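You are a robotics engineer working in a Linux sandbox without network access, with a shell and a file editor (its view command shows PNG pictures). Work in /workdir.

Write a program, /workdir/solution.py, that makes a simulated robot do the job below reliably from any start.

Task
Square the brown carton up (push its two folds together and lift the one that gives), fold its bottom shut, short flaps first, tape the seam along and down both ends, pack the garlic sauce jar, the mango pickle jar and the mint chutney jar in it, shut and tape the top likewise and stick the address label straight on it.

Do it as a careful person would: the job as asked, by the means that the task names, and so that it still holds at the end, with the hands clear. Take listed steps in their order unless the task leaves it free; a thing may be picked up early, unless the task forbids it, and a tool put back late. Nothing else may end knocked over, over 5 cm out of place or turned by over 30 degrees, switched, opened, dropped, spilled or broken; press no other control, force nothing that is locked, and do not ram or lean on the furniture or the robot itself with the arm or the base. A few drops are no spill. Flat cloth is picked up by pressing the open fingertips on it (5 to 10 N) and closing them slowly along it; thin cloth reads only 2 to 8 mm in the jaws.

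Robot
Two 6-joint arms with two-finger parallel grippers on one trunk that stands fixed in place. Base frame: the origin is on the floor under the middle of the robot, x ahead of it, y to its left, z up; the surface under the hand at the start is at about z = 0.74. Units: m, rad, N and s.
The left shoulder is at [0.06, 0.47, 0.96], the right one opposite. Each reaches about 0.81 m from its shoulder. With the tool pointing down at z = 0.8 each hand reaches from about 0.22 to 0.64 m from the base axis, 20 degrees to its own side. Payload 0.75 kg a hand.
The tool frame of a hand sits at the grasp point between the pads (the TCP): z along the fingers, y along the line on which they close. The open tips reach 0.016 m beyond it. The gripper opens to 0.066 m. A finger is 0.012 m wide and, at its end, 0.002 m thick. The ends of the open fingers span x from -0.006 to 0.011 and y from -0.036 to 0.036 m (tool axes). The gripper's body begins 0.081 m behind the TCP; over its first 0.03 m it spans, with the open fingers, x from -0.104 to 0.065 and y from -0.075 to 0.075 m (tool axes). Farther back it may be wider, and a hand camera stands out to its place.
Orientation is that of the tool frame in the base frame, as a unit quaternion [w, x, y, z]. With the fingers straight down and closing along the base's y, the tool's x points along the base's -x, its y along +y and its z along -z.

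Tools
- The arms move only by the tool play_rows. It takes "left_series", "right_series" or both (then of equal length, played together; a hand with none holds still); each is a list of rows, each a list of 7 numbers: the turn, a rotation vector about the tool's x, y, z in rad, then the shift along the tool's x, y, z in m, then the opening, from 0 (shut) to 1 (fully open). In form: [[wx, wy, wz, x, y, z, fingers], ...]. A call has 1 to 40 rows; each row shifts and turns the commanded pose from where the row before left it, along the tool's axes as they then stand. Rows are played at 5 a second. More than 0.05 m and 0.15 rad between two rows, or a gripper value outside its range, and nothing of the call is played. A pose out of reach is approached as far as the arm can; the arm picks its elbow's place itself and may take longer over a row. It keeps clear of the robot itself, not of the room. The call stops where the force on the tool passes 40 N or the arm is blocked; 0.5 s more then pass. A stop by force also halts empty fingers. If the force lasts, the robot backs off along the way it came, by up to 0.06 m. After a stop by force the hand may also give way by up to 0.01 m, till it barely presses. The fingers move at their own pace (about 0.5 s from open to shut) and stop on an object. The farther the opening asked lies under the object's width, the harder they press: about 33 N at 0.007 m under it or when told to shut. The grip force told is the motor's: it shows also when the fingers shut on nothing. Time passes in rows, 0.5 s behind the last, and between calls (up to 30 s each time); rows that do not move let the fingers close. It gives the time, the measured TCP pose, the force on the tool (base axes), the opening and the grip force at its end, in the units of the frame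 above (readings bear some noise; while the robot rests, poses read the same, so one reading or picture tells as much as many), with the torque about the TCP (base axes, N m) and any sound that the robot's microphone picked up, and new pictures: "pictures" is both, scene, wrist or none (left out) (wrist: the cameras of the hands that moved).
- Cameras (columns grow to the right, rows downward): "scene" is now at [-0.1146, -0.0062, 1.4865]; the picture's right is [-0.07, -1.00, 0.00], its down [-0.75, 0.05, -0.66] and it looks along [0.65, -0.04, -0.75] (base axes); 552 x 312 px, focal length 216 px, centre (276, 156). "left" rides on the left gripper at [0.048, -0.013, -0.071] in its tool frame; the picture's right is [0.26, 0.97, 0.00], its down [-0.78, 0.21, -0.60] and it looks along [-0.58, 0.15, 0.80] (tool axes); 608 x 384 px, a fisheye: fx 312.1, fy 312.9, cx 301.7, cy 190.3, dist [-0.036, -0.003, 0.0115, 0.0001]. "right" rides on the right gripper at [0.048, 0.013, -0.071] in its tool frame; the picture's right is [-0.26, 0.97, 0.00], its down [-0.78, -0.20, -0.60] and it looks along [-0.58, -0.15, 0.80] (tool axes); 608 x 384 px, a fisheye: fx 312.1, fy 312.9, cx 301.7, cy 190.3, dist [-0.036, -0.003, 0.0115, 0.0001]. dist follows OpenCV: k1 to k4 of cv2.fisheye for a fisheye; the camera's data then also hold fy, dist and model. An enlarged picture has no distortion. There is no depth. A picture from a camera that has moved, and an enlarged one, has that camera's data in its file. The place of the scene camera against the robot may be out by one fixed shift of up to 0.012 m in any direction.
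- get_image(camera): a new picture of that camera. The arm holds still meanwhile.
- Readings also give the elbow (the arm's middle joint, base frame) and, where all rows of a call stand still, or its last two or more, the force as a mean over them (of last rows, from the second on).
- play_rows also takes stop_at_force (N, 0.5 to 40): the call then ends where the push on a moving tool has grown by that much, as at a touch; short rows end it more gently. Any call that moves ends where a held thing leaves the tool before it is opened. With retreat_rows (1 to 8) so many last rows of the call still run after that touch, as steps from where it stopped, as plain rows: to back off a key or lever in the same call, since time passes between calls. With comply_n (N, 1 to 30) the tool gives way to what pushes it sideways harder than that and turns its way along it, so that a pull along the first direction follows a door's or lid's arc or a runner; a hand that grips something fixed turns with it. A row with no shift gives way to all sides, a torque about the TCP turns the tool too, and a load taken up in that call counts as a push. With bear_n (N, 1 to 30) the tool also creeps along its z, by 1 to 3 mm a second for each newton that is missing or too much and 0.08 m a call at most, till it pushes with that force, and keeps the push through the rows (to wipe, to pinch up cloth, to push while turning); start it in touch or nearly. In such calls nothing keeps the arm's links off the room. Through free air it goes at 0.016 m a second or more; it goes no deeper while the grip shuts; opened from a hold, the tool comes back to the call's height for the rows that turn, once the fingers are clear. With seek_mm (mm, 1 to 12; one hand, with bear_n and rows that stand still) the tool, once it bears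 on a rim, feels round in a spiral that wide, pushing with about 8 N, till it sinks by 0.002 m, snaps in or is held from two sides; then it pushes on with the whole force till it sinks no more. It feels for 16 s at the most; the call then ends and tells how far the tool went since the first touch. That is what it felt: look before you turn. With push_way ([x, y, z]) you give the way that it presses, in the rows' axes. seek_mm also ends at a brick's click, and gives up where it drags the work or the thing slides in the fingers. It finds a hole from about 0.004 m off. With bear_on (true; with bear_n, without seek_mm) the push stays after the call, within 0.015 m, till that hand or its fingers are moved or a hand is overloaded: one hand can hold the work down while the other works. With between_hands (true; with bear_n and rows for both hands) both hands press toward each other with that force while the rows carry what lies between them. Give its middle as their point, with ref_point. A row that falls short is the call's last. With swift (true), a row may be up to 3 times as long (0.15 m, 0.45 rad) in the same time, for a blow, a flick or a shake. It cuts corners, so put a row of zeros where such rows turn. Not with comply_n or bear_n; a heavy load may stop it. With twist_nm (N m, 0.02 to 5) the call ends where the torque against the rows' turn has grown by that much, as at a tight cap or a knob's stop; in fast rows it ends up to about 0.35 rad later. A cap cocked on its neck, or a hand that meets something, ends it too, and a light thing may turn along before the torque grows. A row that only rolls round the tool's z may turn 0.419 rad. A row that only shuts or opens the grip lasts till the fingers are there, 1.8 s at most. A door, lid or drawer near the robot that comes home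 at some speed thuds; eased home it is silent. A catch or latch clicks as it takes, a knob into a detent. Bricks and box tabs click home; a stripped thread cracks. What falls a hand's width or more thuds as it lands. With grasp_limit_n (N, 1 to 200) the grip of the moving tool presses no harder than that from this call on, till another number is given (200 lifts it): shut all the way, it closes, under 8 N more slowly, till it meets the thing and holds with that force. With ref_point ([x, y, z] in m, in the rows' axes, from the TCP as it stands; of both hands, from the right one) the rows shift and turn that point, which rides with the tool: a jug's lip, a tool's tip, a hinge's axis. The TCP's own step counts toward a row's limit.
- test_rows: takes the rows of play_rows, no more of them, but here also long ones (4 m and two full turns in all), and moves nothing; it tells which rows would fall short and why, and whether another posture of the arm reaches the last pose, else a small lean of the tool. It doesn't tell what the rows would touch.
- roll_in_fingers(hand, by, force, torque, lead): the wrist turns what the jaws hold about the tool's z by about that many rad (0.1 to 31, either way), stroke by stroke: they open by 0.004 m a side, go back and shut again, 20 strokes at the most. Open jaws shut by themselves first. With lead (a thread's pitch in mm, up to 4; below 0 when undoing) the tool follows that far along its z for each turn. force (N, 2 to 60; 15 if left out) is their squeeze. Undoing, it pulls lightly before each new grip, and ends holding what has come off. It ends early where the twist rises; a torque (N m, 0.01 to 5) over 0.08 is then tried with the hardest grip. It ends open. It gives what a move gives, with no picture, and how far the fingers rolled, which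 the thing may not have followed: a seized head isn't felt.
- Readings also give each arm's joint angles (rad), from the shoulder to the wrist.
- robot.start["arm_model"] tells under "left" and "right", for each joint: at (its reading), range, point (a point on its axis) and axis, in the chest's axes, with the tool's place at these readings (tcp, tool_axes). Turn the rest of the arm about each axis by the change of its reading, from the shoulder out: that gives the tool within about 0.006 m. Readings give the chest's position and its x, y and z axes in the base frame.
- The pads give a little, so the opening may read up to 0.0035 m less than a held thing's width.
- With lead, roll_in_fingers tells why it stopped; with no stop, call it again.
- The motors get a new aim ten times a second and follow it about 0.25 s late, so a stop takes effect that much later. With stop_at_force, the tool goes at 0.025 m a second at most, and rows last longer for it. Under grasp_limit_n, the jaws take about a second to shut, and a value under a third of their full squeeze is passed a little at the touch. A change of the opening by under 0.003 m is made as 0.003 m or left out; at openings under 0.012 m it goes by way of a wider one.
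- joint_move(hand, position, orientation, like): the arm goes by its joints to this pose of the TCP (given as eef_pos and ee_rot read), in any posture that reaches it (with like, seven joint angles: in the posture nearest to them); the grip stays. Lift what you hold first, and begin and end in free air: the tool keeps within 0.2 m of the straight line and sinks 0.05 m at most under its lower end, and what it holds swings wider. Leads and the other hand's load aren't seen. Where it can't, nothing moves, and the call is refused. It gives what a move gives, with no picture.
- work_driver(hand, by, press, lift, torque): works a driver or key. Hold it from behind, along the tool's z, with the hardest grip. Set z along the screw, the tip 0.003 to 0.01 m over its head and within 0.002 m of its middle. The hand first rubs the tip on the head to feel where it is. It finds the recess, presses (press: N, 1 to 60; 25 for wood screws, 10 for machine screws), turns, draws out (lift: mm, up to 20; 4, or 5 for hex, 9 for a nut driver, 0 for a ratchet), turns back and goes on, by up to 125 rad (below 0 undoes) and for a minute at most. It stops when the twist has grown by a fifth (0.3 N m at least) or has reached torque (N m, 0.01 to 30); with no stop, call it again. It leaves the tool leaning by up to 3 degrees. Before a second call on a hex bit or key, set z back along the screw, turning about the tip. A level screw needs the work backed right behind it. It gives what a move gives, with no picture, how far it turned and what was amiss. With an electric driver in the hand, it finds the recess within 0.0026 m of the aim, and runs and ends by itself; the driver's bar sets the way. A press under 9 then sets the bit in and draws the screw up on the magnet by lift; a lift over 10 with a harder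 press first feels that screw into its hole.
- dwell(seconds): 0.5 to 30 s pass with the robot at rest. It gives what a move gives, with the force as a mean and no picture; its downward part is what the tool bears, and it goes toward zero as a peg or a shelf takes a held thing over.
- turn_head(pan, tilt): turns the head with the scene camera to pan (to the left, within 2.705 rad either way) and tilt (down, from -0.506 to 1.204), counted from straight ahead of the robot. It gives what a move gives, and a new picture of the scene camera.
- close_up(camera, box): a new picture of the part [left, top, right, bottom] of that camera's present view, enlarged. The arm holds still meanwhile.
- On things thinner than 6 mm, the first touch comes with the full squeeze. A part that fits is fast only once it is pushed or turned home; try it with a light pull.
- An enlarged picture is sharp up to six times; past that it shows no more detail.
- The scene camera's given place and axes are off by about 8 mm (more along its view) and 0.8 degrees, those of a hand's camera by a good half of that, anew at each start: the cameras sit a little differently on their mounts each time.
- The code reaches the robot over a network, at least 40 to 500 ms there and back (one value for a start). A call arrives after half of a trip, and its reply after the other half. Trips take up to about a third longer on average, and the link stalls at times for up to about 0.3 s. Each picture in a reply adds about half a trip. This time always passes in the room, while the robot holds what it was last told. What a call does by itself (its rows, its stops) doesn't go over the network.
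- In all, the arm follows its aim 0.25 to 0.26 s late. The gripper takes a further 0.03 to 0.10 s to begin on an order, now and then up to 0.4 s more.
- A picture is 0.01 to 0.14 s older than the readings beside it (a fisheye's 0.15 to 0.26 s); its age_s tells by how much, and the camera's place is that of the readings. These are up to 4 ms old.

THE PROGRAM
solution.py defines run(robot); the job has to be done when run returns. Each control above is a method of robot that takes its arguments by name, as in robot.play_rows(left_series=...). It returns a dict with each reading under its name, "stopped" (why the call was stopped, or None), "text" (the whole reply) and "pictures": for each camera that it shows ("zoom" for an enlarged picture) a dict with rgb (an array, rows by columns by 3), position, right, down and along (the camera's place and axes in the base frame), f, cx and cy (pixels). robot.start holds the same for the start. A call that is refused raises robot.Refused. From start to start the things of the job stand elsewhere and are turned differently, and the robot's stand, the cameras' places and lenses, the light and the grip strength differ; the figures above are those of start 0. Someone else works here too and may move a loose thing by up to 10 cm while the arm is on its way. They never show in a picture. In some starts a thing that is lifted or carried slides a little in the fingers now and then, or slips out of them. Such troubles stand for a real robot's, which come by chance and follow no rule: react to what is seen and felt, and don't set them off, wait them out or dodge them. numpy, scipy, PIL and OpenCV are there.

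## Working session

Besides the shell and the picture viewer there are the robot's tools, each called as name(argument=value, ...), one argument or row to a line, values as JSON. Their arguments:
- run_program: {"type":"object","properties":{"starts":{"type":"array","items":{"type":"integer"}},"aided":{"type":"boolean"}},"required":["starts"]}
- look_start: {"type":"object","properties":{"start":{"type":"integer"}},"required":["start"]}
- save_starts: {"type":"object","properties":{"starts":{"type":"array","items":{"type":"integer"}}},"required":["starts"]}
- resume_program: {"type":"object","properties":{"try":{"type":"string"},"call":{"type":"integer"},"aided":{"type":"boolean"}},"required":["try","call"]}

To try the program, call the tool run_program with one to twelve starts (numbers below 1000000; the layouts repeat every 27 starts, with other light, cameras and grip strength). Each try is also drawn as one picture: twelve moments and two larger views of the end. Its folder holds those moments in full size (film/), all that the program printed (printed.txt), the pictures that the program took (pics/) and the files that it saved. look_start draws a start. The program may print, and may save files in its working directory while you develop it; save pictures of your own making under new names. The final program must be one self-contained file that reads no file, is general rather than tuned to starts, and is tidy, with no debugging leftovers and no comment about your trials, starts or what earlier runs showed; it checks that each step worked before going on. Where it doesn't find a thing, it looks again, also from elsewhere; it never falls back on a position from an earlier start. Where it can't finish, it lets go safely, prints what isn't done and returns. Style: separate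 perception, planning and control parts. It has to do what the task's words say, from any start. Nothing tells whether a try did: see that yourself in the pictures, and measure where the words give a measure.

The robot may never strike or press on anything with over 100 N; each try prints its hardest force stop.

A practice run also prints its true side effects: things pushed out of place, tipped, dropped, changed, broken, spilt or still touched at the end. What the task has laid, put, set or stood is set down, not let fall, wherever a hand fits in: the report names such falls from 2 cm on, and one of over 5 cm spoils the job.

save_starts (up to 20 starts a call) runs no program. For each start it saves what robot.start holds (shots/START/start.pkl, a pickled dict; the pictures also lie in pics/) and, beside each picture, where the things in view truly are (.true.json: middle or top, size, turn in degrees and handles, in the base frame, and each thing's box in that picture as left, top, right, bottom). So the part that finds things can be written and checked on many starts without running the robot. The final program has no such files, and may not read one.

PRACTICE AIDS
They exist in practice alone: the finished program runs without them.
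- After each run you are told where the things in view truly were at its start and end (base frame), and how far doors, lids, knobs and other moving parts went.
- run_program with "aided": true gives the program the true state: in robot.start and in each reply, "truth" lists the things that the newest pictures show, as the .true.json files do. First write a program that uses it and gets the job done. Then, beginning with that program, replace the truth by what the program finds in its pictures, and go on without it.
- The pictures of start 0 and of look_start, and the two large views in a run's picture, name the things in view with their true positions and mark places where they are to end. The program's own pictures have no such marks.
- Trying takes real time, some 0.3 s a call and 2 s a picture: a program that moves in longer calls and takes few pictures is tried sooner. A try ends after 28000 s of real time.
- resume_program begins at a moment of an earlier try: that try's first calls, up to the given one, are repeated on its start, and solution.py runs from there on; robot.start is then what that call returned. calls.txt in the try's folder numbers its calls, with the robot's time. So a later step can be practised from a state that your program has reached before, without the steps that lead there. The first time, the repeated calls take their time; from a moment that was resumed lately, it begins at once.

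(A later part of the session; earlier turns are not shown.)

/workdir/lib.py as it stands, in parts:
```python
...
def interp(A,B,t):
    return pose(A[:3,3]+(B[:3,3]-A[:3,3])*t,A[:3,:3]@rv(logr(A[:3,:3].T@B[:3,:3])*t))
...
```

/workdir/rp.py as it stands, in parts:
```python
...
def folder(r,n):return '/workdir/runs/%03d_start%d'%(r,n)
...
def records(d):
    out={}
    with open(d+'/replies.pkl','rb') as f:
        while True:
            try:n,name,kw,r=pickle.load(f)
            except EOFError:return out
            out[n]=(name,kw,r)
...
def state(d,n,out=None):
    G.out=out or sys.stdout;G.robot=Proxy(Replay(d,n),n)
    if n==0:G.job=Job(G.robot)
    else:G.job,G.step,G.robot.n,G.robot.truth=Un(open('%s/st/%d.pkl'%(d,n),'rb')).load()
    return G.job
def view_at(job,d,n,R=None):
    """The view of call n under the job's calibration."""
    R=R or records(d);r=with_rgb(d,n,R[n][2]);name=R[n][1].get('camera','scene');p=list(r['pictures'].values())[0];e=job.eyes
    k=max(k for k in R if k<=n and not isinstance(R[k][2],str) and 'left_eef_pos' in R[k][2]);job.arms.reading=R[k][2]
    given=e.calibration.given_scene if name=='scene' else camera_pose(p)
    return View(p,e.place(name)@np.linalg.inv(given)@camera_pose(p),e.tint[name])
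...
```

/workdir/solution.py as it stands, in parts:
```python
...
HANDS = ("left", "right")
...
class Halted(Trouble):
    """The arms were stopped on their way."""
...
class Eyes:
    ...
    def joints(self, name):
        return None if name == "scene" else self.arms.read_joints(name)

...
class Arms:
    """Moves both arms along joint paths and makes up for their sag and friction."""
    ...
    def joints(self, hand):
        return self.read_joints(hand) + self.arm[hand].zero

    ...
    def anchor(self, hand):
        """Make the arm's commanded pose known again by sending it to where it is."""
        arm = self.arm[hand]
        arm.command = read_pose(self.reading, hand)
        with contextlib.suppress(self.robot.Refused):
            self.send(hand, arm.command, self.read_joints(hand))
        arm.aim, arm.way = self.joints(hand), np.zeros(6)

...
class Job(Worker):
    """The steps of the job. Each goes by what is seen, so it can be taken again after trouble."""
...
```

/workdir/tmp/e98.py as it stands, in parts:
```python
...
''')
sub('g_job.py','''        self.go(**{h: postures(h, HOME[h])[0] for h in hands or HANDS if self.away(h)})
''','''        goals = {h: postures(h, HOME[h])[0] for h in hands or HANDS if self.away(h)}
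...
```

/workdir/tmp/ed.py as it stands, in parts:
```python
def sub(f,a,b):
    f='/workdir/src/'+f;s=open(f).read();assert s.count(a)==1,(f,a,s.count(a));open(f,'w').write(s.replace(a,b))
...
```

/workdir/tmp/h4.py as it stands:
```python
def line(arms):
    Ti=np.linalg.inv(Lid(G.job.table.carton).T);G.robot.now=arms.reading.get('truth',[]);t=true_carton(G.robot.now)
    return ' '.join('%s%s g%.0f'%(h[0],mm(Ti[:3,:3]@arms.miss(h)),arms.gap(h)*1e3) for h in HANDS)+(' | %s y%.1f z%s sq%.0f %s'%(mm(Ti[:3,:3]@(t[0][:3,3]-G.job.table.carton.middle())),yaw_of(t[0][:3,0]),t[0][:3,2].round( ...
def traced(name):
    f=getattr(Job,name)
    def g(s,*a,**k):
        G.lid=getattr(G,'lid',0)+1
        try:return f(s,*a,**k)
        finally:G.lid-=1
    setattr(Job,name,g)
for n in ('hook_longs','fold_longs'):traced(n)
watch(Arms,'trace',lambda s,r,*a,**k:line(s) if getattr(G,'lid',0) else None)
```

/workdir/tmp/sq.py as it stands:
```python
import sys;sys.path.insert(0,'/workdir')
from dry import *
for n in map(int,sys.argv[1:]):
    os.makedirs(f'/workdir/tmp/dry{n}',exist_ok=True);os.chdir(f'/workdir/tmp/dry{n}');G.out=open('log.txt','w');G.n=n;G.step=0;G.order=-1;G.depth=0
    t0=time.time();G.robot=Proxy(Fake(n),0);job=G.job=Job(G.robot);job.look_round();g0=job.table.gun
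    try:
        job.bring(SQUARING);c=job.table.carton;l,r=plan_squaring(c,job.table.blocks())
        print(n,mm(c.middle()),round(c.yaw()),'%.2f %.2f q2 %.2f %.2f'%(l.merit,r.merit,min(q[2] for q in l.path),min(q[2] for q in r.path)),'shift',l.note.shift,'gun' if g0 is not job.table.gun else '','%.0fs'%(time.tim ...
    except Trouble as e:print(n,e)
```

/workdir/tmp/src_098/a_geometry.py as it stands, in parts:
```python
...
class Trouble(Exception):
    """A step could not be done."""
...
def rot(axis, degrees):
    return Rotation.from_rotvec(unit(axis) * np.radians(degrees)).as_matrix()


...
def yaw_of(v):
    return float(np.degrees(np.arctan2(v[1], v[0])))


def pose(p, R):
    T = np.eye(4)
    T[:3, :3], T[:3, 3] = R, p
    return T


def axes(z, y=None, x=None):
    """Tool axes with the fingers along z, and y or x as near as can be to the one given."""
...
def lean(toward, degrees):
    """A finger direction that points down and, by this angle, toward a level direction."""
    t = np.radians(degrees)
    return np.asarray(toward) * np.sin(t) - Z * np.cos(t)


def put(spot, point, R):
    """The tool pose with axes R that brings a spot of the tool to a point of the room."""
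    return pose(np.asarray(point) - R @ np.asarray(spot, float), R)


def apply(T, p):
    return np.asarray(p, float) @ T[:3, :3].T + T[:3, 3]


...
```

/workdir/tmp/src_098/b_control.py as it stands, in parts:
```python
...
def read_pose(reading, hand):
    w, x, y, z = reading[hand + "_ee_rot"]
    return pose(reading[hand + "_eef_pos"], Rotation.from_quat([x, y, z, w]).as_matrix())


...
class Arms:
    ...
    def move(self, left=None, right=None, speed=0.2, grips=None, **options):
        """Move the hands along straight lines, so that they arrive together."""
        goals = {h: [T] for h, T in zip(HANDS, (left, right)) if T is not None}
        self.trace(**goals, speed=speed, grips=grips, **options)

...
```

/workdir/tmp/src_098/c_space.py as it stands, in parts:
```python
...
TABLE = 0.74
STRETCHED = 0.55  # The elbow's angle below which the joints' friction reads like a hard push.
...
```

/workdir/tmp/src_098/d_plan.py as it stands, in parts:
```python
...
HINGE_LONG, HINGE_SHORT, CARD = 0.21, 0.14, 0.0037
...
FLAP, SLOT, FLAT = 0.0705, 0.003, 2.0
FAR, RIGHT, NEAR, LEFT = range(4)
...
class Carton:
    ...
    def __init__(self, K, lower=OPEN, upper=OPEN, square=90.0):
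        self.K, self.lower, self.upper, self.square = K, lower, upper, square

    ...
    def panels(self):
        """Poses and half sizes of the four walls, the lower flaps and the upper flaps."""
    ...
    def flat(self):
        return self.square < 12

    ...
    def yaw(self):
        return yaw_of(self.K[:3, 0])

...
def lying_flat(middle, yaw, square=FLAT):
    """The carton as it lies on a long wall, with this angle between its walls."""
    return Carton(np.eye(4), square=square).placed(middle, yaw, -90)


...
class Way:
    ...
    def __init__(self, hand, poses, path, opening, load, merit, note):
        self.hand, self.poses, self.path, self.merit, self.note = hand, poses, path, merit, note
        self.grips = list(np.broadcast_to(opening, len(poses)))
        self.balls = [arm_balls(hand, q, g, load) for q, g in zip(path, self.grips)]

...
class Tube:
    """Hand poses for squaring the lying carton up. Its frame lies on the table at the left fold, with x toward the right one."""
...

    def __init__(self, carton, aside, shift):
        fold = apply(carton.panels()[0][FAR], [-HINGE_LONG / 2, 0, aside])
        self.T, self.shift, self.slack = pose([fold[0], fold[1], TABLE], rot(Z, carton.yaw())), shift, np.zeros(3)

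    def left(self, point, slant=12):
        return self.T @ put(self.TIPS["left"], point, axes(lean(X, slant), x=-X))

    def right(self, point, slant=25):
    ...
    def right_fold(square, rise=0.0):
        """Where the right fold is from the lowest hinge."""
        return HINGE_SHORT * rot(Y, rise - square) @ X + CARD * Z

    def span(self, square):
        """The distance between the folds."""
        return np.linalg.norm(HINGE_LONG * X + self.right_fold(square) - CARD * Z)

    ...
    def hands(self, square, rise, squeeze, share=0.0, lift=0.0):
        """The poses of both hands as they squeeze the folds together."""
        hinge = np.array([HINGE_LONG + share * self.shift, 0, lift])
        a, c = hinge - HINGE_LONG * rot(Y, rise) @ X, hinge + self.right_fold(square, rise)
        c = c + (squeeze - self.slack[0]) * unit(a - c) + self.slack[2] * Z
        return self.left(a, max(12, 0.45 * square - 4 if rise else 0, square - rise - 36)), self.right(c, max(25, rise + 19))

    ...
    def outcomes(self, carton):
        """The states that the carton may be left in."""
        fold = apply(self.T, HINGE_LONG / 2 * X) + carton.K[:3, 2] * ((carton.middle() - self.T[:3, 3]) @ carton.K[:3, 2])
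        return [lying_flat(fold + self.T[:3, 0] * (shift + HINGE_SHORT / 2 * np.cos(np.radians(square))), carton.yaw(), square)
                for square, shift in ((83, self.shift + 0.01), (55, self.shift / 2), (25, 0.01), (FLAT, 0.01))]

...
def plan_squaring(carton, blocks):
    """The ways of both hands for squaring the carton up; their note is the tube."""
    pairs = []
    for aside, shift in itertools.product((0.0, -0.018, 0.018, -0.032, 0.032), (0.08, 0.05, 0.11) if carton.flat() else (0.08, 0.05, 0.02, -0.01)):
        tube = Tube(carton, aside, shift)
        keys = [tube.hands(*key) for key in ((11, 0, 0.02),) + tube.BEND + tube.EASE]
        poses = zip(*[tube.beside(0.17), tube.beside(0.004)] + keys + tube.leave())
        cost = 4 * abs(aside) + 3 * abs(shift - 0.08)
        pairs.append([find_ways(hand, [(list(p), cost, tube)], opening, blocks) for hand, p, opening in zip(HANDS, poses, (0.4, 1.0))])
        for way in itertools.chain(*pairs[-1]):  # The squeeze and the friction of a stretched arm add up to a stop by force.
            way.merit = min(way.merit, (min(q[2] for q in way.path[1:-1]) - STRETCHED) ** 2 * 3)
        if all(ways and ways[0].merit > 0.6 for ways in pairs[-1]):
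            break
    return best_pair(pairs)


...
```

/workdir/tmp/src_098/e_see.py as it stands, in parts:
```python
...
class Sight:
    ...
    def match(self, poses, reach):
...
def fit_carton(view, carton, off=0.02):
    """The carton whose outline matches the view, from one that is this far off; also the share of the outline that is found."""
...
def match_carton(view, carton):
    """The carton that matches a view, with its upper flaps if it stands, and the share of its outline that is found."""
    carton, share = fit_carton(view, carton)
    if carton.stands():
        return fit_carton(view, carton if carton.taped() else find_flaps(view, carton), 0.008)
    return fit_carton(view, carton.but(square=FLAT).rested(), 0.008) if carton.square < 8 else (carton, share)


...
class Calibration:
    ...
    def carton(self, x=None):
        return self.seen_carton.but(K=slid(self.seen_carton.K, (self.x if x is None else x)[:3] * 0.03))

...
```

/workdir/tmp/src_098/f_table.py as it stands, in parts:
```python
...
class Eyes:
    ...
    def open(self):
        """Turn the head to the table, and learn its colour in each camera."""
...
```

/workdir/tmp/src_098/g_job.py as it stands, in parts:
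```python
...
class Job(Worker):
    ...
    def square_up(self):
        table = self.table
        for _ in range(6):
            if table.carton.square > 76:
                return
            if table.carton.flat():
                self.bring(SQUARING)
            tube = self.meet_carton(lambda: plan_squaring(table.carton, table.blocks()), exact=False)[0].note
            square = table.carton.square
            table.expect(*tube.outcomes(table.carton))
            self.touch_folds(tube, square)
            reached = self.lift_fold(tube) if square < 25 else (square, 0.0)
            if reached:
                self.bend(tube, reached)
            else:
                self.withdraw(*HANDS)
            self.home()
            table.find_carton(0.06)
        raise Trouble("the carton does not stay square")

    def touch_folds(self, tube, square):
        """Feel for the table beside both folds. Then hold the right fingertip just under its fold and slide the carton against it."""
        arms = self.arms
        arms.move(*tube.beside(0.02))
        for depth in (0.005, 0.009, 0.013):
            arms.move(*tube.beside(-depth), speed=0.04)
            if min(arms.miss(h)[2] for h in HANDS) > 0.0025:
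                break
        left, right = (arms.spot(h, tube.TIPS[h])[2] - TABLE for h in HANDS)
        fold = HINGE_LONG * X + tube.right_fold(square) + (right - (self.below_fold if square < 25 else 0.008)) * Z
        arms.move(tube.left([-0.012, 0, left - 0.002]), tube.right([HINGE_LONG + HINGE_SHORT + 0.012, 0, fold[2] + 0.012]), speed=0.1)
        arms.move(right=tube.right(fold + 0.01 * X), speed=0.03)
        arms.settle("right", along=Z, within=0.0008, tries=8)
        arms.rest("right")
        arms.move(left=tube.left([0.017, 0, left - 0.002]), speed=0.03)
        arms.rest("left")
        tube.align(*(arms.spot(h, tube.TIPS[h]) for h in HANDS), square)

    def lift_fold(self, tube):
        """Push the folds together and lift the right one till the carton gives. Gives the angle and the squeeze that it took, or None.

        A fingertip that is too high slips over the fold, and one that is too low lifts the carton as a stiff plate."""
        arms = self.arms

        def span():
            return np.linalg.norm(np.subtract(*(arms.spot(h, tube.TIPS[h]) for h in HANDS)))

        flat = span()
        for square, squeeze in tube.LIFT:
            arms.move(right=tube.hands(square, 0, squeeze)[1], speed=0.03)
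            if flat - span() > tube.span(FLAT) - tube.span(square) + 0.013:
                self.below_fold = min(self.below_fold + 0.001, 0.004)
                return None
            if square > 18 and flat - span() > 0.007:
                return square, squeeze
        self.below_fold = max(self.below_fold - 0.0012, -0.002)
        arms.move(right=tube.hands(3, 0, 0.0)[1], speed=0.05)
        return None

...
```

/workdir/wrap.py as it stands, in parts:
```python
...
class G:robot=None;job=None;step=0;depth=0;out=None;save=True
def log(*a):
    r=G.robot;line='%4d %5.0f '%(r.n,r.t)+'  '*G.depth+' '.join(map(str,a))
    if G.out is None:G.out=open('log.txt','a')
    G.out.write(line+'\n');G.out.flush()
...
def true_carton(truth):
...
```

```bash
cd /workdir; grep -n "def plan_gun(" -A22 src/d_plan.py; grep -n "GUN_GRIP *=" -B3 -A8 src/*.py | head -40
```

```text
501:def plan_gun(gun, grip, blocks):
502-    """The right hand's ways down to the gun's handle; a little askew where the wrist would be at its end."""
503-    choices = []
504-    for askew in (0, -4, 4, -8, 8, -12, 12):
505-        T = gun @ grip
506-        T = turned(T, rot(Z, askew), T[:3, 3])
507-        above = turned(T, rot(gun[:3, 1], -18), T[:3, 3])
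508-        choices.append(([shifted(above, 0.11 * Z), shifted(T, 0.03 * Z), T], 0.03 * abs(askew), askew))
509-    return find_ways("right", choices, 0.75, blocks)
510-
511-
512-def plan_gun_aside(gun, blocks):
513-    """A place for the gun that is farther from the carton."""
514-    places = [pose([x, min(gun[1, 3] - 0.06, -0.535), GUN_HEIGHT], rot(Z, yaw)) for x in (0.42, 0.45) for yaw in (-10, 0, 10)]
515-    return max(places, key=lambda T: merit_of(lambda: plan_gun(T, GUN_GRIP, blocks)[:1]))
516-
517-
518-def plan_shorts(carton, blocks):
519-    """Ways for folding both short flaps down and leaving them."""
520-    lid, angles = Lid(carton), (0, 15, 30, 45, 60, 75, 90, 102, 75, 55)
521-    work = [lid.blocks((0, a, 0, a)) for a in (0, *angles, 55)]
522-    ways = []
523-    for hand, side in zip(HANDS, (LEFT, RIGHT)):
```

```bash
cd /workdir; cat > tmp/q8.py <<'E'
import sys;sys.path.insert(0,"/workdir")
from rp import *
import re
for r,n in [(98,1136),(98,1156),(98,1109),(97,1109),(98,1121),(98,1108),(98,1130)]:
    d=folder(r,n);R=records(d);k=0
    for l in open(d+'/log.txt'):
        m=re.match(r'\s*(\d+) .*find_carton .*lies.*TRUE .* sq(\d+)',l)
        if not m or int(m[2])>30 or int(m[1])<60:continue
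        c=int(m[1]);k+=1
        if k>5:break
        job=state(d,c,open('/dev/null','w'));cc=max(x for x in R if x<=c and R[x][1].get('camera')=='scene');v=view_at(job,d,cc,R)
        t=true_carton(G.robot.truth.values());c0=lying_flat(t[0][:3,3]-[0.005,0,0],yaw_of(t[0][:3,0]))
        out=[]
        for s in (FLAT,6,25):
            f,sh=fit_carton(v,lying_flat(t[0][:3,3]-[0.005,0,0],yaw_of(t[0][:3,0]),s));out.append('%.1f/%.2f'%(f.square,sh))
        print(n,c,'true %.1f'%t[1],*out,flush=True)
E
timeout 200 python3 tmp/q8.py
```

```text
1136 79 true 2.0 2.0/1.00 1.9/1.00 1.9/1.00
1136 87 true 2.0 2.0/1.00 1.8/1.00 1.8/1.00
1136 120 true 7.4 2.0/0.39 7.1/0.97 7.1/0.97
1136 127 true 7.4 2.0/0.41 7.1/0.97 7.1/0.97
1136 135 true 7.4 2.0/0.41 7.1/0.97 7.1/0.97
1156 80 true 2.0 2.0/1.00 1.9/1.00 1.9/1.00
1156 88 true 2.0 2.0/1.00 1.8/1.00 1.8/1.00
1156 123 true 6.8 2.0/0.46 6.5/0.95 6.5/0.95
1156 148 true 6.4 2.0/0.52 6.2/0.90 6.2/0.90
1156 156 true 4.2 2.0/0.84 4.0/0.99 4.0/0.99
1109 81 true 2.0 2.0/1.00 1.9/1.00 1.9/1.00
1109 89 true 2.0 2.0/1.00 1.9/1.00 1.9/1.00
1109 107 true 2.0 2.0/0.98 2.2/0.98 2.2/0.98
1109 140 true 7.1 2.0/0.51 7.0/0.96 7.0/0.96
1109 148 true 4.3 2.0/0.70 4.2/0.95 4.2/0.95
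1109 81 true 2.0 2.0/1.00 1.9/1.00 1.9/1.00
1109 89 true 2.0 2.0/1.00 2.0/1.00 2.0/1.00
1109 125 true 6.4 2.0/0.60 6.2/0.90 6.2/0.90
1109 133 true 3.7 2.0/0.93 3.5/0.92 3.5/0.93
1109 168 true 6.5 2.0/0.64 6.5/0.95 6.5/0.95
1121 108 true 2.0 2.0/1.00 1.9/1.00 1.9/1.00
1121 116 true 2.0 2.0/1.00 1.9/1.00 1.9/1.00
1108 79 true 2.0 2.0/1.00 1.8/0.99 1.8/0.99
1130 77 true 2.0 2.0/0.94 1.9/0.94 1.9/0.94
```

```bash
cd /workdir; cat > tmp/q9.py <<'E'
import sys;sys.path.insert(0,"/workdir")
from rp import *
import re
for d in sorted(glob.glob('/workdir/runs/09[3-8]_start*')):
    if not os.path.exists(d+'/log.txt') or not os.path.exists(d+'/replies.pkl'):continue
    L=open(d+'/log.txt').read().split('\n');k=0
    for i,l in enumerate(L):
        if 'lift_fold None' in l and 'touch_folds' in L[i-1]:
            k+=1
            if k>2:break
            R=records(d);a=int(L[i-1].split()[0]);b=int(l.split()[0])
            sp=lambda c:np.linalg.norm(apply(read_pose(R[c][2],'left'),Tube.TIPS['left'])-apply(read_pose(R[c][2],'right'),Tube.TIPS['right']))
            ts=lambda c:(true_carton(R[c][2].get('truth',[])) or [0,0])[1]
            print(d[-13:],L[i-1].split('slack')[1],' '.join('%.0f/%.0f:%.0f'%((sp(a)-sp(c))*1e3,Tube.LIFT[min(c-a-1,9)][1]*1e3,ts(c)) for c in range(a+1,b+1)))
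E
timeout 200 python3 tmp/q9.py; sed -n 34,75p runs/097_start1109/log.txt | grep -v find_jar | cut -c1-170
```

```text
/093_start288  (-2 0 -1) right z 11.8 miss 2.5  3/7:2 10/12:2 16/18:2
/093_start293  (-4 0 -2) right z 10.8 miss 2.4  6/7:2 11/12:2 18/18:2
/093_start294  (-4 0 -1) right z 10.5 miss 2.2  3/7:2 8/12:2 16/18:2
/094_start272  (-3 0 -6) right z 8.5 miss 0.0  0/7:2 1/12:2 1/18:2 1/26:2 1/33:2 2/40:2 2/46:2 2/48:2 2/46:2 2/40:2 -4/40:2
/094_start294  (-3 0 -3) right z 9.6 miss 1.7  -0/7:2 10/12:2 16/18:2
/094_start294  (-4 0 -8) right z 5.3 miss -0.8  0/7:2 1/12:2 1/18:2 1/26:2 1/33:2 1/40:2 1/46:2 1/48:2 1/46:2 1/40:2 -1/40:2
/095_start342  (-2 0 1) right z 12.0 miss 2.5  1/7:2 1/12:2 16/18:2
097_start1127  (-5 -0 -1) right z 11.8 miss 0.5  6/7:2 11/12:2 18/18:2
097_start1129  (-5 0 1) right z 12.8 miss 3.0  6/7:2 11/12:2 17/18:2
098_start1109  (-6 0 -4) right z 7.9 miss 0.0  2/7:6 3/12:8 4/18:9 4/26:11 5/33:13 16/40:20
098_start1109  (-4 0 -5) right z 7.5 miss 0.6  5/7:6 6/12:8 7/18:9 8/26:10 8/33:12 9/40:15 22/46:23
098_start1121  (-3 0 -3) right z 9.0 miss -0.5  0/7:2 1/12:2 0/18:2 1/26:2 0/33:2 1/40:2 0/46:2 1/48:2 1/46:2 1/40:2 -2/40:2
098_start1156  (-7 -0 -2) right z 9.6 miss 0.9  4/7:9 6/12:10 6/18:11 7/26:13 13/33:18 15/40:21
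098_start1156  (-8 -0 -5) right z 7.9 miss 0.0  2/7:6 3/12:8 3/18:9 3/26:10 4/33:13 5/40:16 16/46:23 22/48:29
 156   289   > withdraw left right
 165   299   find_gun None (518 -511 769) y10.6 moved 0.0 | TRUE (524 -509 769) y11.0 tilt0 
 168   299   find_carton (481 -237 746) y-93.4 sq2 lies up[0, 0, 0, 0] lo[0, 0, 0, 0] | TRUE (486 -234 752) y-92.9 z[ 1.   -0.05  0.02] sq6  
 168   299 > bring SQUARING
 168   299   place [(425 -170 746) y-91.0 sq2 lies up[0, 0, 0, 0] lo[0, 0, 0, 0] -0.006368] [14s]
 168   299   > move_gun_aside
 168   299     > take_gun
 168   299       > start r:8:0.74
 170   324       find_gun right (518 -510 769) y11.9 moved 0.3 | TRUE (524 -509 769) y11.0 tilt0 
 174   330       find_gun right (517 -510 769) y11.6 moved 1.2 | TRUE (524 -509 769) y11.0 tilt0 
 176   333       grasp right tape gun gap 0.0218 miss (1 2 0) 
 177   335     > lay_gun (420 -571 769)
 179   338       FORCED lower
 180   340       lowered right tape gun off (12 -3 16) F [-14.   6.  34.]
 183   344       find_gun right (432 -565 769) y-10.8 moved 13.2 | TRUE (439 -564 769) y-12.0 tilt0 
 187   351     find_carton (481 -238 746) y-93.5 sq2 lies up[0, 0, 0, 0] lo[0, 0, 0, 0] | TRUE (486 -234 752) y-93.2 z[ 1.   -0.06  0.  ] sq6  
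 187   351   place [(425 -170 746) y-91.0 sq2 lies up[0, 0, 0, 0] lo[0, 0, 0, 0] -0.006368] [11s]
 187   351   > move_gun_aside
 187   351 PRINT Trouble in squaring the carton up: there is no place for the carton where the hands can work on it
 187   351 > recover
 191   351   find_gun None (433 -565 769) y-11.1 moved 1.2 | TRUE (439 -564 769) y-12.0 tilt0 
 194   351   find_carton (481 -238 746) y-93.5 sq2 lies up[0, 0, 0, 0] lo[0, 0, 0, 0] | TRUE (486 -234 752) y-93.2 z[ 1.   -0.06  0.  ] sq6  
 194   351 > bring SQUARING
 194   351   place [(470 -155 746) y-77.0 sq2 lies up[0, 0, 0, 0] lo[0, 0, 0, 0] -0.02822] [12s]
 194   351   > move_gun_aside
 194   351 PRINT Trouble in squaring the carton up: there is no place for the carton where the hands can work on it
 194   351 > recover
 198   351   find_gun None (433 -565 769) y-11.1 moved 0.2 | TRUE (439 -564 769) y-12.0 tilt0 
 201   351   find_carton (481 -238 746) y-93.5 sq2 lies up[0, 0, 0, 0] lo[0, 0, 0, 0] | TRUE (486 -234 752) y-93.2 z[ 1.   -0.06  0.  ] sq6  
 201   351 > bring SQUARING
 201   351   place [(425 -170 746) y-91.0 sq2 lies up[0, 0, 0, 0] lo[0, 0, 0, 0] -0.006368] [12s]
 201   351   > move_gun_aside
 201   351 PRINT Trouble in squaring the carton up: there is no place for the carton where the hands can work on it
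```

```bash
cd /workdir; sed -n 645,695p src/d_plan.py; grep -n "GUN_GRIP" src/*.py | head -3; grep -n "^GUN_" src/*.py; grep -n -i "slip\|trouble\|find_gun\|lay_gun\|lay_strip\|find_tape\|take_gun" runs/098_start1112/log.txt | cut -c1-190 | head -40
```

```text
    """Resting states of the carton round a wished place (x, y, yaw), each with its cost; those with room, the cheapest first."""
    found, shape = [], carton.placed((0, 0), 0, roll)
    for turn in (0, -7, 7, -14, 14, -22, 22):
        state = shape.but(K=turned(shape.K, rot(Z, wish[2] + turn), np.zeros(3)))
        block = state.block()
        skin = apply(block.T, SKIN * block.half)
        skin = skin[skin[:, 2] < TABLE + 0.02]
        for dx, dy in itertools.product(np.arange(-0.045, 0.091, 0.015), np.arange(-0.135, 0.076, 0.015)):
            middle = np.array([wish[0] + dx, wish[1] + dy, 0])
            if skin[:, 0].min() + middle[0] > edge - overhang:
                room = min(b.distance(skin + middle).min() for b in blocks)
                if room > 0.01:
                    found.append((2 * np.hypot(dx, dy) + 0.005 * abs(turn) + 5 * max(0.025 - room, 0), state.but(K=shifted(state.K, middle))))
    return sorted(found, key=lambda place: place[0])


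def best_place(places, merit, enough, most=40):
    """The first of these places that has enough merit, else the best of those tried; and its merit. Places next to poor ones are passed over."""
    tried, best = [], (-1.0, 0.0, None)
    for cost, carton in places:
        if any(value < enough - 0.15 and apart(carton.K, other.K)[0] < 0.02 and apart(carton.K, other.K)[1] < 0.15 for value, _, other in tried):
            continue
        tried.append((merit(carton), cost, carton))
        best = max(tried, key=lambda t: min(t[0], enough) - 0.2 * t[1] - (t[0] <= 0))
        if tried[-1][0] >= enough or len(tried) >= (most if best[0] > 0.5 * enough else 3 * most):
            break
    return best[2], best[0]


def path_merit(path, blocks):
    """1 if the carton passes these blocks with room to spare, under 0 if it comes against them."""
    needed = min(path[0].room(blocks) - 0.003, 0.003)
    return min((min(carton.room(blocks) for carton in path[1:]) - needed) / 0.007, 1.0)


def plan_move(carton, goal, blocks):
    """The ways of the hands that bring the carton to a goal: sliding it, or rolling it up on to its far end."""
    path = carton.path_to(goal, 0 if carton.stands() or carton.flat() else -90)
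    merit = path_merit(path, blocks)
    if merit <= 0:
        raise Trouble("something is in the carton's way")
    if carton.slides():
        ways = plan_sliding(path, blocks)
    else:
        flaps, asides = ((8 + NEAR, 8 + FAR), (0.0, 0.04, 0.08)) if carton.stands() else ((4 + NEAR,), (0.0,))
        ways = [best_way(plan_pinch(path, flaps, asides, blocks), "move the carton")]
    for way in ways:
        way.merit = min(way.merit, merit)
    return ways


src/d_plan.py:127:GUN_GRIP, GUN_HEIGHT = pose([-0.04, -0.017, -0.007], axes(lean(X, 35), y=-Y)), TABLE + 0.029
src/d_plan.py:515:    return max(places, key=lambda T: merit_of(lambda: plan_gun(T, GUN_GRIP, blocks)[:1]))
src/d_plan.py:734:TAPING = Station((0.397, -0.133, -43.5), [lambda carton, blocks, plan=plan, droop=droop: plan(carton, drooped(GUN_GRIP, droop), blocks)
src/d_plan.py:124:GUN_BALLS = np.array([[0.035 + 0.03 * np.cos(t), 0.008 + 0.03 * np.sin(t), 0, 0.031] for t in np.radians(np.arange(0, 360, 60))]
src/d_plan.py:127:GUN_GRIP, GUN_HEIGHT = pose([-0.04, -0.017, -0.007], axes(lean(X, 35), y=-Y)), TABLE + 0.029
src/e_see.py:341:GUN_ROLLER, GUN_HANDLE = drum(ROLLER[:2], 0.012, -0.024, 0.024), rounded([-0.088, -0.017, 0], (0.129, 0.0205, 0.032), 0.004)
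src/e_see.py:342:GUN_LOOK = Look("tape gun", [drum((0.0375, 0.0075), 0.037, 0.0228, 0.023), GUN_HANDLE], View.red)
9:  78   160     > take_gun
11:  80   181       find_gun right (439 -420 769) y7.0 moved 2.3 | TRUE (435 -422 769) y5.0 tilt0 
12:  84   186       find_gun right (438 -421 769) y6.8 moved 1.3 | TRUE (435 -422 769) y5.0 tilt0 
14:  87   191     > lay_gun (420 -535 769)
16:  93   200       find_gun right (423 -534 769) y11.1 moved 3.2 | TRUE (419 -535 769) y9.0 tilt0 
60: 190   413 > take_gun
62: 192   422   find_gun right (423 -533 769) y11.4 moved 0.7 | TRUE (419 -535 769) y9.0 tilt0 
63: 194   424   find_gun right (423 -533 769) y11.3 moved 0.4 | TRUE (419 -535 769) y9.0 tilt0 
66: 198   431 PRINT Trouble in taping the bottom: the tape gun has slipped out of the right hand
72: 207   442   find_gun None (415 -551 769) y8.3 moved 18.6 | TRUE (406 -553 769) y7.0 tilt0 
75: 208   442 > take_gun
77: 210   452   find_gun right (411 -550 769) y9.5 moved 3.3 | TRUE (406 -553 769) y7.0 tilt0 
78: 216   460   find_gun right (411 -551 769) y9.2 moved 0.6 | TRUE (406 -553 769) y7.0 tilt0 
80: 219   466 > lay_strip
106: 277   576 PRINT Trouble in taping the bottom: the gun's roller does not run as it should
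109: 279   579   > lay_gun (411 -551 769)
111: 285   595     find_gun right (411 -550 769) y10.5 moved 1.3 | TRUE (407 -551 769) y9.0 tilt0 
115: 291   602   find_gun None (415 -550 769) y9.7 moved 3.4 | TRUE (407 -551 769) y9.0 tilt0 
118: 292   602 > take_gun
120: 294   612   find_gun right (412 -550 769) y10.9 moved 2.7 | TRUE (407 -551 769) y9.0 tilt0 
121: 297   616   find_gun right (411 -550 769) y10.6 moved 1.7 | TRUE (407 -551 769) y9.0 tilt0 
123: 300   621 > lay_strip
162: 380   779 lay_strip 1 
163: 380   779 > lay_gun (411 -550 769)
166: 382   789 PRINT Trouble in taping the bottom: the tape gun has slipped out of the right hand
172: 392   799   find_gun None (510 -524 769) y48.3 moved 122.4 | TRUE (503 -526 769) y47.0 tilt0 
175: 393   799 > take_gun
176: 393   799 PRINT Trouble in taping the bottom: no hand finds a way to the tape gun
181: 397   799   find_gun None (510 -523 769) y48.2 moved 0.4 | TRUE (503 -526 769) y47.0 tilt0 
184: 398   799 > take_gun
185: 398   799 PRINT Trouble in taping the bottom: no hand finds a way to the tape gun
190: 402   799   find_gun None (510 -523 769) y48.2 moved 0.1 | TRUE (503 -526 769) y47.0 tilt0 
193: 403   799 > take_gun
194: 403   799 PRINT Trouble in taping the bottom: no hand finds a way to the tape gun
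199: 407   799   find_gun None (510 -524 769) y48.2 moved 0.0 | TRUE (503 -526 769) y47.0 tilt0 
202: 408   799 > take_gun
203: 408   799 PRINT Trouble in taping the bottom: no hand finds a way to the tape gun
205: 408   799   > take_gun
206: 408   799   PRINT Trouble in letting go: no hand finds a way to the tape gun
```

```bash
cd /workdir/tmp; cat ed.py; grep -n "def merit_of" -A12 ../src/d_plan.py; cat > e99.py <<'E'
from ed import *
sub('d_plan.py','''    def __init__(self, carton, aside, shift):
        fold = apply(carton.panels()[0][FAR], [-HINGE_LONG / 2, 0, aside])
        self.T, self.shift, self.slack = pose([fold[0], fold[1], TABLE], rot(Z, carton.yaw())), shift, np.zeros(3)

    def left(self, point, slant=12):
        return self.T @ put(self.TIPS["left"], point, axes(lean(X, slant), x=-X))
''','''    def __init__(self, carton, aside, shift, slant):
        fold = apply(carton.panels()[0][FAR], [-HINGE_LONG / 2, 0, aside])
        self.T, self.shift, self.slant, self.slack = pose([fold[0], fold[1], TABLE], rot(Z, carton.yaw())), shift, slant, np.zeros(3)

    def left(self, point, slant=0):
        return self.T @ put(self.TIPS["left"], point, axes(lean(X, max(slant, self.slant)), x=-X))
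''')
sub('d_plan.py','max(12, 0.45 * square - 4 if rise else 0, square - rise - 36)','max(0.45 * square - 4 if rise else 0, square - rise - 36)')
sub('d_plan.py','(25, 0.01), (FLAT, 0.01))]','(25, 0.01), (5, 0.01))]')
sub('d_plan.py','''    for aside, shift in itertools.product((0.0, -0.018, 0.018, -0.032, 0.032), (0.08, 0.05, 0.11) if carton.flat() else (0.08, 0.05, 0.02, -0.01)):
        tube = Tube(carton, aside, shift)
''','''    shifts = (0.08, 0.05, 0.11) if carton.flat() else (0.08, 0.05, 0.02, -0.01)
    for aside, shift, slant in itertools.product((0.0, -0.018, 0.018, -0.032, 0.032), shifts, (12, 20)):
        tube = Tube(carton, aside, shift, slant)
''')
sub('d_plan.py','''        cost = 4 * abs(aside) + 3 * abs(shift - 0.08)
''','''        cost = 4 * abs(aside) + 3 * abs(shift - 0.08)
''')
sub('d_plan.py','''        for way in itertools.chain(*pairs[-1]):  # The squeeze and the friction of a stretched arm add up to a stop by force.
            way.merit = min(way.merit, (min(q[2] for q in way.path[1:-1]) - STRETCHED) ** 2 * 3)
''','''        for way in itertools.chain(*pairs[-1]):  # The friction of a nearly stretched arm is enough for a stop by force.
            way.merit = min(way.merit, (min(q[2] for q in way.path[1:-1]) - STRETCHED) ** 2 * 2.5 - cost)
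''')
sub('d_plan.py','for askew in (0, -4, 4, -8, 8, -12, 12):','for askew in (0, -4, 4, -8, 8, -12, 12, -20, 20, -30, 30):')
sub('e_see.py','if carton.square < 8 else','if carton.square < FLAT + 0.8 else')
sub('g_job.py','self.lift_fold(tube) if square < 25','self.lift_fold(tube, square) if square < 25')
sub('g_job.py','''        fold = HINGE_LONG * X + tube.right_fold(square) + (right - (self.below_fold if square < 25 else 0.008)) * Z
''','''        below = np.interp(square, (FLAT, 5, 25), (self.below_fold, self.below_fold + 0.0015, 0.008))
        fold = HINGE_LONG * X + tube.right_fold(square) + (right - below) * Z
''')
sub('g_job.py','''    def lift_fold(self, tube):
''','''    def lift_fold(self, tube, start):
''')
sub('g_job.py','''        A fingertip that is too high slips over the fold, and one that is too low lifts the carton as a stiff plate."""
''','''        A fingertip that is too high slips over the fold, and one that is too low lifts the carton as a stiff plate.
        A carton that has been opened before gives more easily."""
''')
sub('g_job.py','''        flat = span()
        for square, squeeze in tube.LIFT:
            arms.move(right=tube.hands(square, 0, squeeze)[1], speed=0.03)
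            if flat - span() > tube.span(FLAT) - tube.span(square) + 0.013:
''','''        first = span()
        for square, squeeze in [(square, squeeze * (1 if start == FLAT else 0.8)) for square, squeeze in tube.LIFT if square >= start]:
            arms.move(right=tube.hands(square, 0, squeeze)[1], speed=0.03)
            if first - span() > tube.span(start) - tube.span(square) + max(0.013, 0.7 * squeeze):
''')
sub('g_job.py','if square > 18 and flat - span() > 0.007:','if square > 18 and first - span() > 0.007:')
sub('g_job.py','arms.move(right=tube.hands(3, 0, 0.0)[1], speed=0.05)','arms.move(right=tube.hands(start + 1, 0, 0.0)[1], speed=0.05)')
sub('g_job.py','''            if merit <= 0:
                raise Trouble("there is no place''','''            if merit < -0.5:
                raise Trouble("there is no place''')
E
python3 e99.py; cd ..; python3 build.py; (python3 tmp/sq.py 0 1 2 3 4 5 6 7 8 9 10 11 12 13 > tmp/sqa.txt &  python3 tmp/sq.py 14 15 16 17 18 19 20 21 22 23 24 25 26 > tmp/sqb.txt; wait); cat tmp/sqa.txt tmp/sqb.txt
```

```text
def sub(f,a,b):
    f='/workdir/src/'+f;s=open(f).read();assert s.count(a)==1,(f,a,s.count(a));open(f,'w').write(s.replace(a,b))
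def cut(f,a,b,new):
    f='/workdir/src/'+f;s=open(f).read();assert s.count(a)==1,(f,a,s.count(a));i=s.index(a);j=s.index(b,i) if b else len(s);open(f,'w').write(s[:i]+new+s[j:])
631:def merit_of(*plans):
632-    """The least merit among the ways that these plans give; -1 if one of them gives none."""
633-    least = 1.0
634-    for plan in plans:
635-        try:
636-            least = min(least, min((way.merit for way in plan()), default=-1.0))
637-        except Trouble:
638-            least = -1.0
639-        if least < 0:
640-            break
641-    return least
642-
643-
2851 lines
0 (468 -134 746) -68 0.44 0.95 q2 1.24 0.92 shift 0.08  1s
1 (500 -140 746) -77 0.37 0.64 q2 0.85 0.85 shift 0.08  5s
2 (470 -185 746) -77 0.31 0.65 q2 0.95 1.40 shift 0.08  6s
3 (455 -110 746) -77 0.31 0.32 q2 1.21 1.05 shift 0.08  2s
4 (440 -155 746) -77 0.22 0.31 q2 1.03 1.17 shift 0.11  7s
5 (485 -155 746) -77 0.22 0.23 q2 0.85 0.99 shift 0.08  18s
6 (416 -173 746) -76 0.44 0.41 q2 1.18 1.50 shift 0.08  1s
7 (470 -80 746) -70 0.35 0.64 q2 1.44 0.84 shift 0.11  7s
8 (485 -65 746) -77 0.37 0.34 q2 1.30 0.83 shift 0.08  4s
9 (455 -110 746) -77 0.35 0.91 q2 1.31 1.25 shift 0.11  2s
10 (440 -125 746) -77 0.37 0.35 q2 1.25 1.25 shift 0.08  3s
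11 (455 -110 746) -77 0.44 0.73 q2 1.31 1.26 shift 0.08  2s
12 (470 -140 746) -77 0.31 0.87 q2 0.98 0.98 shift 0.08  3s
13 (455 -110 746) -77 0.44 1.00 q2 1.31 1.26 shift 0.08  2s
14 (481 -175 746) -76 0.32 0.40 q2 0.95 1.00 shift 0.08  1s
15 (455 -110 746) -77 0.44 1.00 q2 1.31 1.26 shift 0.08 gun 10s
16 (455 -110 746) -77 0.44 1.00 q2 1.31 1.26 shift 0.08 gun 24s
17 (455 -140 746) -77 0.30 0.60 q2 1.16 1.27 shift 0.11  3s
18 (440 -215 746) -77 0.23 0.46 q2 0.76 1.40 shift 0.08 gun 31s
19 (470 -80 746) -77 0.42 0.65 q2 1.37 1.12 shift 0.08  3s
20 (440 -125 746) -77 0.37 0.60 q2 1.36 1.45 shift 0.08  3s
21 (455 -140 746) -77 0.35 0.91 q2 1.16 1.27 shift 0.11  4s
22 (470 -155 746) -77 0.31 0.87 q2 0.88 1.00 shift 0.08  4s
23 (485 -110 746) -84 0.31 0.35 q2 0.86 1.08 shift 0.08  6s
24 (459 -147 746) -69 0.37 0.69 q2 1.17 0.90 shift 0.08  1s
25 (455 -110 746) -77 0.37 0.60 q2 1.37 1.36 shift 0.08  2s
26 (425 -200 746) -70 0.35 0.91 q2 0.98 1.25 shift 0.11 gun 18s
```

```bash
cd /workdir; cat > tmp/h7.py <<'E'
exec(open('/workdir/tmp/h4.py').read())
_follow=Arms.follow
G.nf=None;G.forced=False
try:G.startno=int(os.getcwd().split('start')[-1])
except Exception:G.startno=0
AB={3026:1,3030:2,3037:1,3028:3,3036:2,3047:5}
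_bend=Job.bend
def bend(s,tube,reached):
    G.nf=0;log('bend slant',tube.slant,'shift',tube.shift,reached)
    try:_bend(s,tube,reached)
    finally:G.nf=None
Job.bend=bend
def follow(s,*a,**k):
    _follow(s,*a,**k)
    if G.nf is not None:
        G.nf+=1;t=true_carton(s.reading.get('truth',[]))
        if G.nf<7:log('  key',G.nf,'q2 %.2f'%s.joints('left')[2],'FL',np.round(s.reading['left_wrist_force']),'FR',np.round(s.reading['right_wrist_force']),'sq %.0f'%t[1] if t else '')
        if not G.forced and AB.get(G.startno)==G.nf:
            G.forced=True;G.nf=None
            for h in HANDS:s.anchor(h)
            raise Halted('FORCED abort')
Arms.follow=follow
E
python3 -c "
for n in range(3024,3051):print(n,n%27,end='; ')"; echo '{"hook":"/workdir/tmp/h7.py","troubles":6,"limit":900,"until":2}' > cfg.json; printf "import sys; sys.path.insert(0,'/workdir')\nfrom wrap import run\n" > solution.py; cp -r src tmp/src_099; sed -i "s/'shift',l.note.shift,/'shift',l.note.shift,'slant',l.note.slant,'aside %.0f'%((l.note.T[:3,3]-c.middle())@c.K[:3,2]*1e3),np.round([q[2] for q in l.path],2)[:9],/" tmp/sq.py; (python3 tmp/sq.py 0 1 2 3 4 5 6 7 8 9 10 11 12 13 14 17 > tmp/sqa.txt &  python3 tmp/sq.py 18 19 20 21 22 23 24 25 26 > tmp/sqb.txt; wait); cat tmp/sqa.txt tmp/sqb.txt; grep -n "getcwd\|chdir" wrap.py; head -3 runs/098_start1112/printed.txt
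```

```text
3024 0; 3025 1; 3026 2; 3027 3; 3028 4; 3029 5; 3030 6; 3031 7; 3032 8; 3033 9; 3034 10; 3035 11; 3036 12; 3037 13; 3038 14; 3039 15; 3040 16; 3041 17; 3042 18; 3043 19; 3044 20; 3045 21; 3046 22; 3047 23; 3048 24; 3049 25; 3050 26; 0 (468 -134 746) -68 0.44 0.95 q2 1.24 0.92 shift 0.08 slant 12 aside -0 [1.24 1.4  1.33 1.41 1.42 1.39 1.38 1.49 1.54]  1s
1 (500 -140 746) -77 0.37 0.64 q2 0.85 0.85 shift 0.08 slant 12 aside 18 [0.85 1.06 0.97 1.07 1.08 1.04 1.03 1.15 1.21]  5s
2 (470 -185 746) -77 0.31 0.65 q2 0.95 1.40 shift 0.08 slant 12 aside -32 [0.95 1.14 1.06 1.15 1.16 1.12 1.11 1.24 1.3 ]  5s
3 (455 -110 746) -77 0.31 0.32 q2 1.21 1.05 shift 0.08 slant 12 aside 32 [1.21 1.37 1.3  1.38 1.38 1.35 1.34 1.44 1.48]  2s
4 (440 -155 746) -77 0.22 0.31 q2 1.03 1.17 shift 0.11 slant 12 aside 32 [1.06 1.23 1.16 1.25 1.21 1.1  1.03 1.16 1.22]  7s
5 (485 -155 746) -77 0.22 0.23 q2 0.85 0.99 shift 0.08 slant 12 aside 18 [0.85 1.06 0.97 1.07 1.08 1.04 1.03 1.16 1.21]  16s
6 (416 -173 746) -76 0.44 0.41 q2 1.18 1.50 shift 0.08 slant 12 aside -0 [1.18 1.34 1.27 1.35 1.36 1.32 1.31 1.43 1.48]  1s
7 (470 -80 746) -70 0.35 0.64 q2 1.44 0.84 shift 0.11 slant 12 aside -0 [1.45 1.6  1.54 1.61 1.58 1.5  1.44 1.54 1.59]  7s
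8 (485 -65 746) -77 0.37 0.34 q2 1.30 0.83 shift 0.08 slant 12 aside 18 [1.3  1.45 1.4  1.46 1.46 1.43 1.43 1.52 1.55]  4s
9 (455 -110 746) -77 0.35 0.91 q2 1.31 1.25 shift 0.11 slant 12 aside -0 [1.31 1.47 1.41 1.48 1.45 1.36 1.31 1.41 1.46]  2s
10 (440 -125 746) -77 0.37 0.35 q2 1.25 1.25 shift 0.08 slant 12 aside 18 [1.25 1.41 1.35 1.42 1.43 1.4  1.39 1.49 1.53]  3s
11 (455 -110 746) -77 0.44 0.73 q2 1.31 1.26 shift 0.08 slant 12 aside -0 [1.31 1.47 1.41 1.48 1.48 1.45 1.44 1.54 1.58]  2s
12 (470 -140 746) -77 0.31 0.87 q2 0.98 0.98 shift 0.08 slant 12 aside 32 [0.98 1.16 1.09 1.17 1.18 1.14 1.13 1.25 1.3 ]  3s
13 (455 -110 746) -77 0.44 1.00 q2 1.31 1.26 shift 0.08 slant 12 aside -0 [1.31 1.47 1.41 1.48 1.48 1.45 1.44 1.54 1.58]  2s
14 (481 -175 746) -76 0.32 0.40 q2 0.95 1.00 shift 0.08 slant 20 aside 18 [1.01 1.17 1.1  1.09 1.01 0.96 0.95 1.09 1.15]  1s
17 (455 -140 746) -77 0.30 0.60 q2 1.16 1.27 shift 0.11 slant 12 aside -0 [1.18 1.34 1.27 1.35 1.32 1.22 1.16 1.28 1.33]  3s
18 (440 -215 746) -77 0.23 0.46 q2 0.76 1.40 shift 0.08 slant 12 aside -0 [0.76 0.99 0.89 1.01 1.02 0.97 0.96 1.11 1.17] gun 29s
19 (470 -80 746) -77 0.42 0.65 q2 1.37 1.12 shift 0.08 slant 12 aside -0 [1.37 1.52 1.47 1.53 1.53 1.5  1.5  1.59 1.63]  3s
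20 (440 -125 746) -77 0.37 0.60 q2 1.36 1.45 shift 0.08 slant 12 aside -18 [1.36 1.51 1.45 1.52 1.52 1.49 1.49 1.58 1.63]  3s
21 (455 -140 746) -77 0.35 0.91 q2 1.16 1.27 shift 0.11 slant 12 aside -0 [1.18 1.34 1.27 1.35 1.32 1.22 1.16 1.28 1.33]  4s
22 (470 -155 746) -77 0.31 0.87 q2 0.88 1.00 shift 0.08 slant 12 aside 32 [0.88 1.08 1.   1.1  1.11 1.07 1.05 1.18 1.24]  4s
23 (485 -110 746) -84 0.31 0.35 q2 0.86 1.08 shift 0.08 slant 12 aside 32 [0.86 1.06 0.99 1.08 1.08 1.04 1.04 1.14 1.19]  6s
24 (459 -147 746) -69 0.37 0.69 q2 1.17 0.90 shift 0.08 slant 12 aside 18 [1.17 1.33 1.26 1.35 1.35 1.32 1.31 1.42 1.47]  1s
25 (455 -110 746) -77 0.37 0.60 q2 1.37 1.36 shift 0.08 slant 12 aside -18 [1.37 1.52 1.46 1.53 1.53 1.5  1.49 1.59 1.63]  2s
26 (425 -200 746) -70 0.35 0.91 q2 0.98 1.25 shift 0.11 slant 12 aside -0 [1.04 1.21 1.13 1.23 1.19 1.07 0.98 1.14 1.2 ] gun 19s
16:45:22 [198] Trouble in taping the bottom: the tape gun has slipped out of the right hand
[277] Trouble in taping the bottom: the gun's roller does not run as it should
[382] Trouble in taping the bottom: the tape gun has slipped out of the right hand
```

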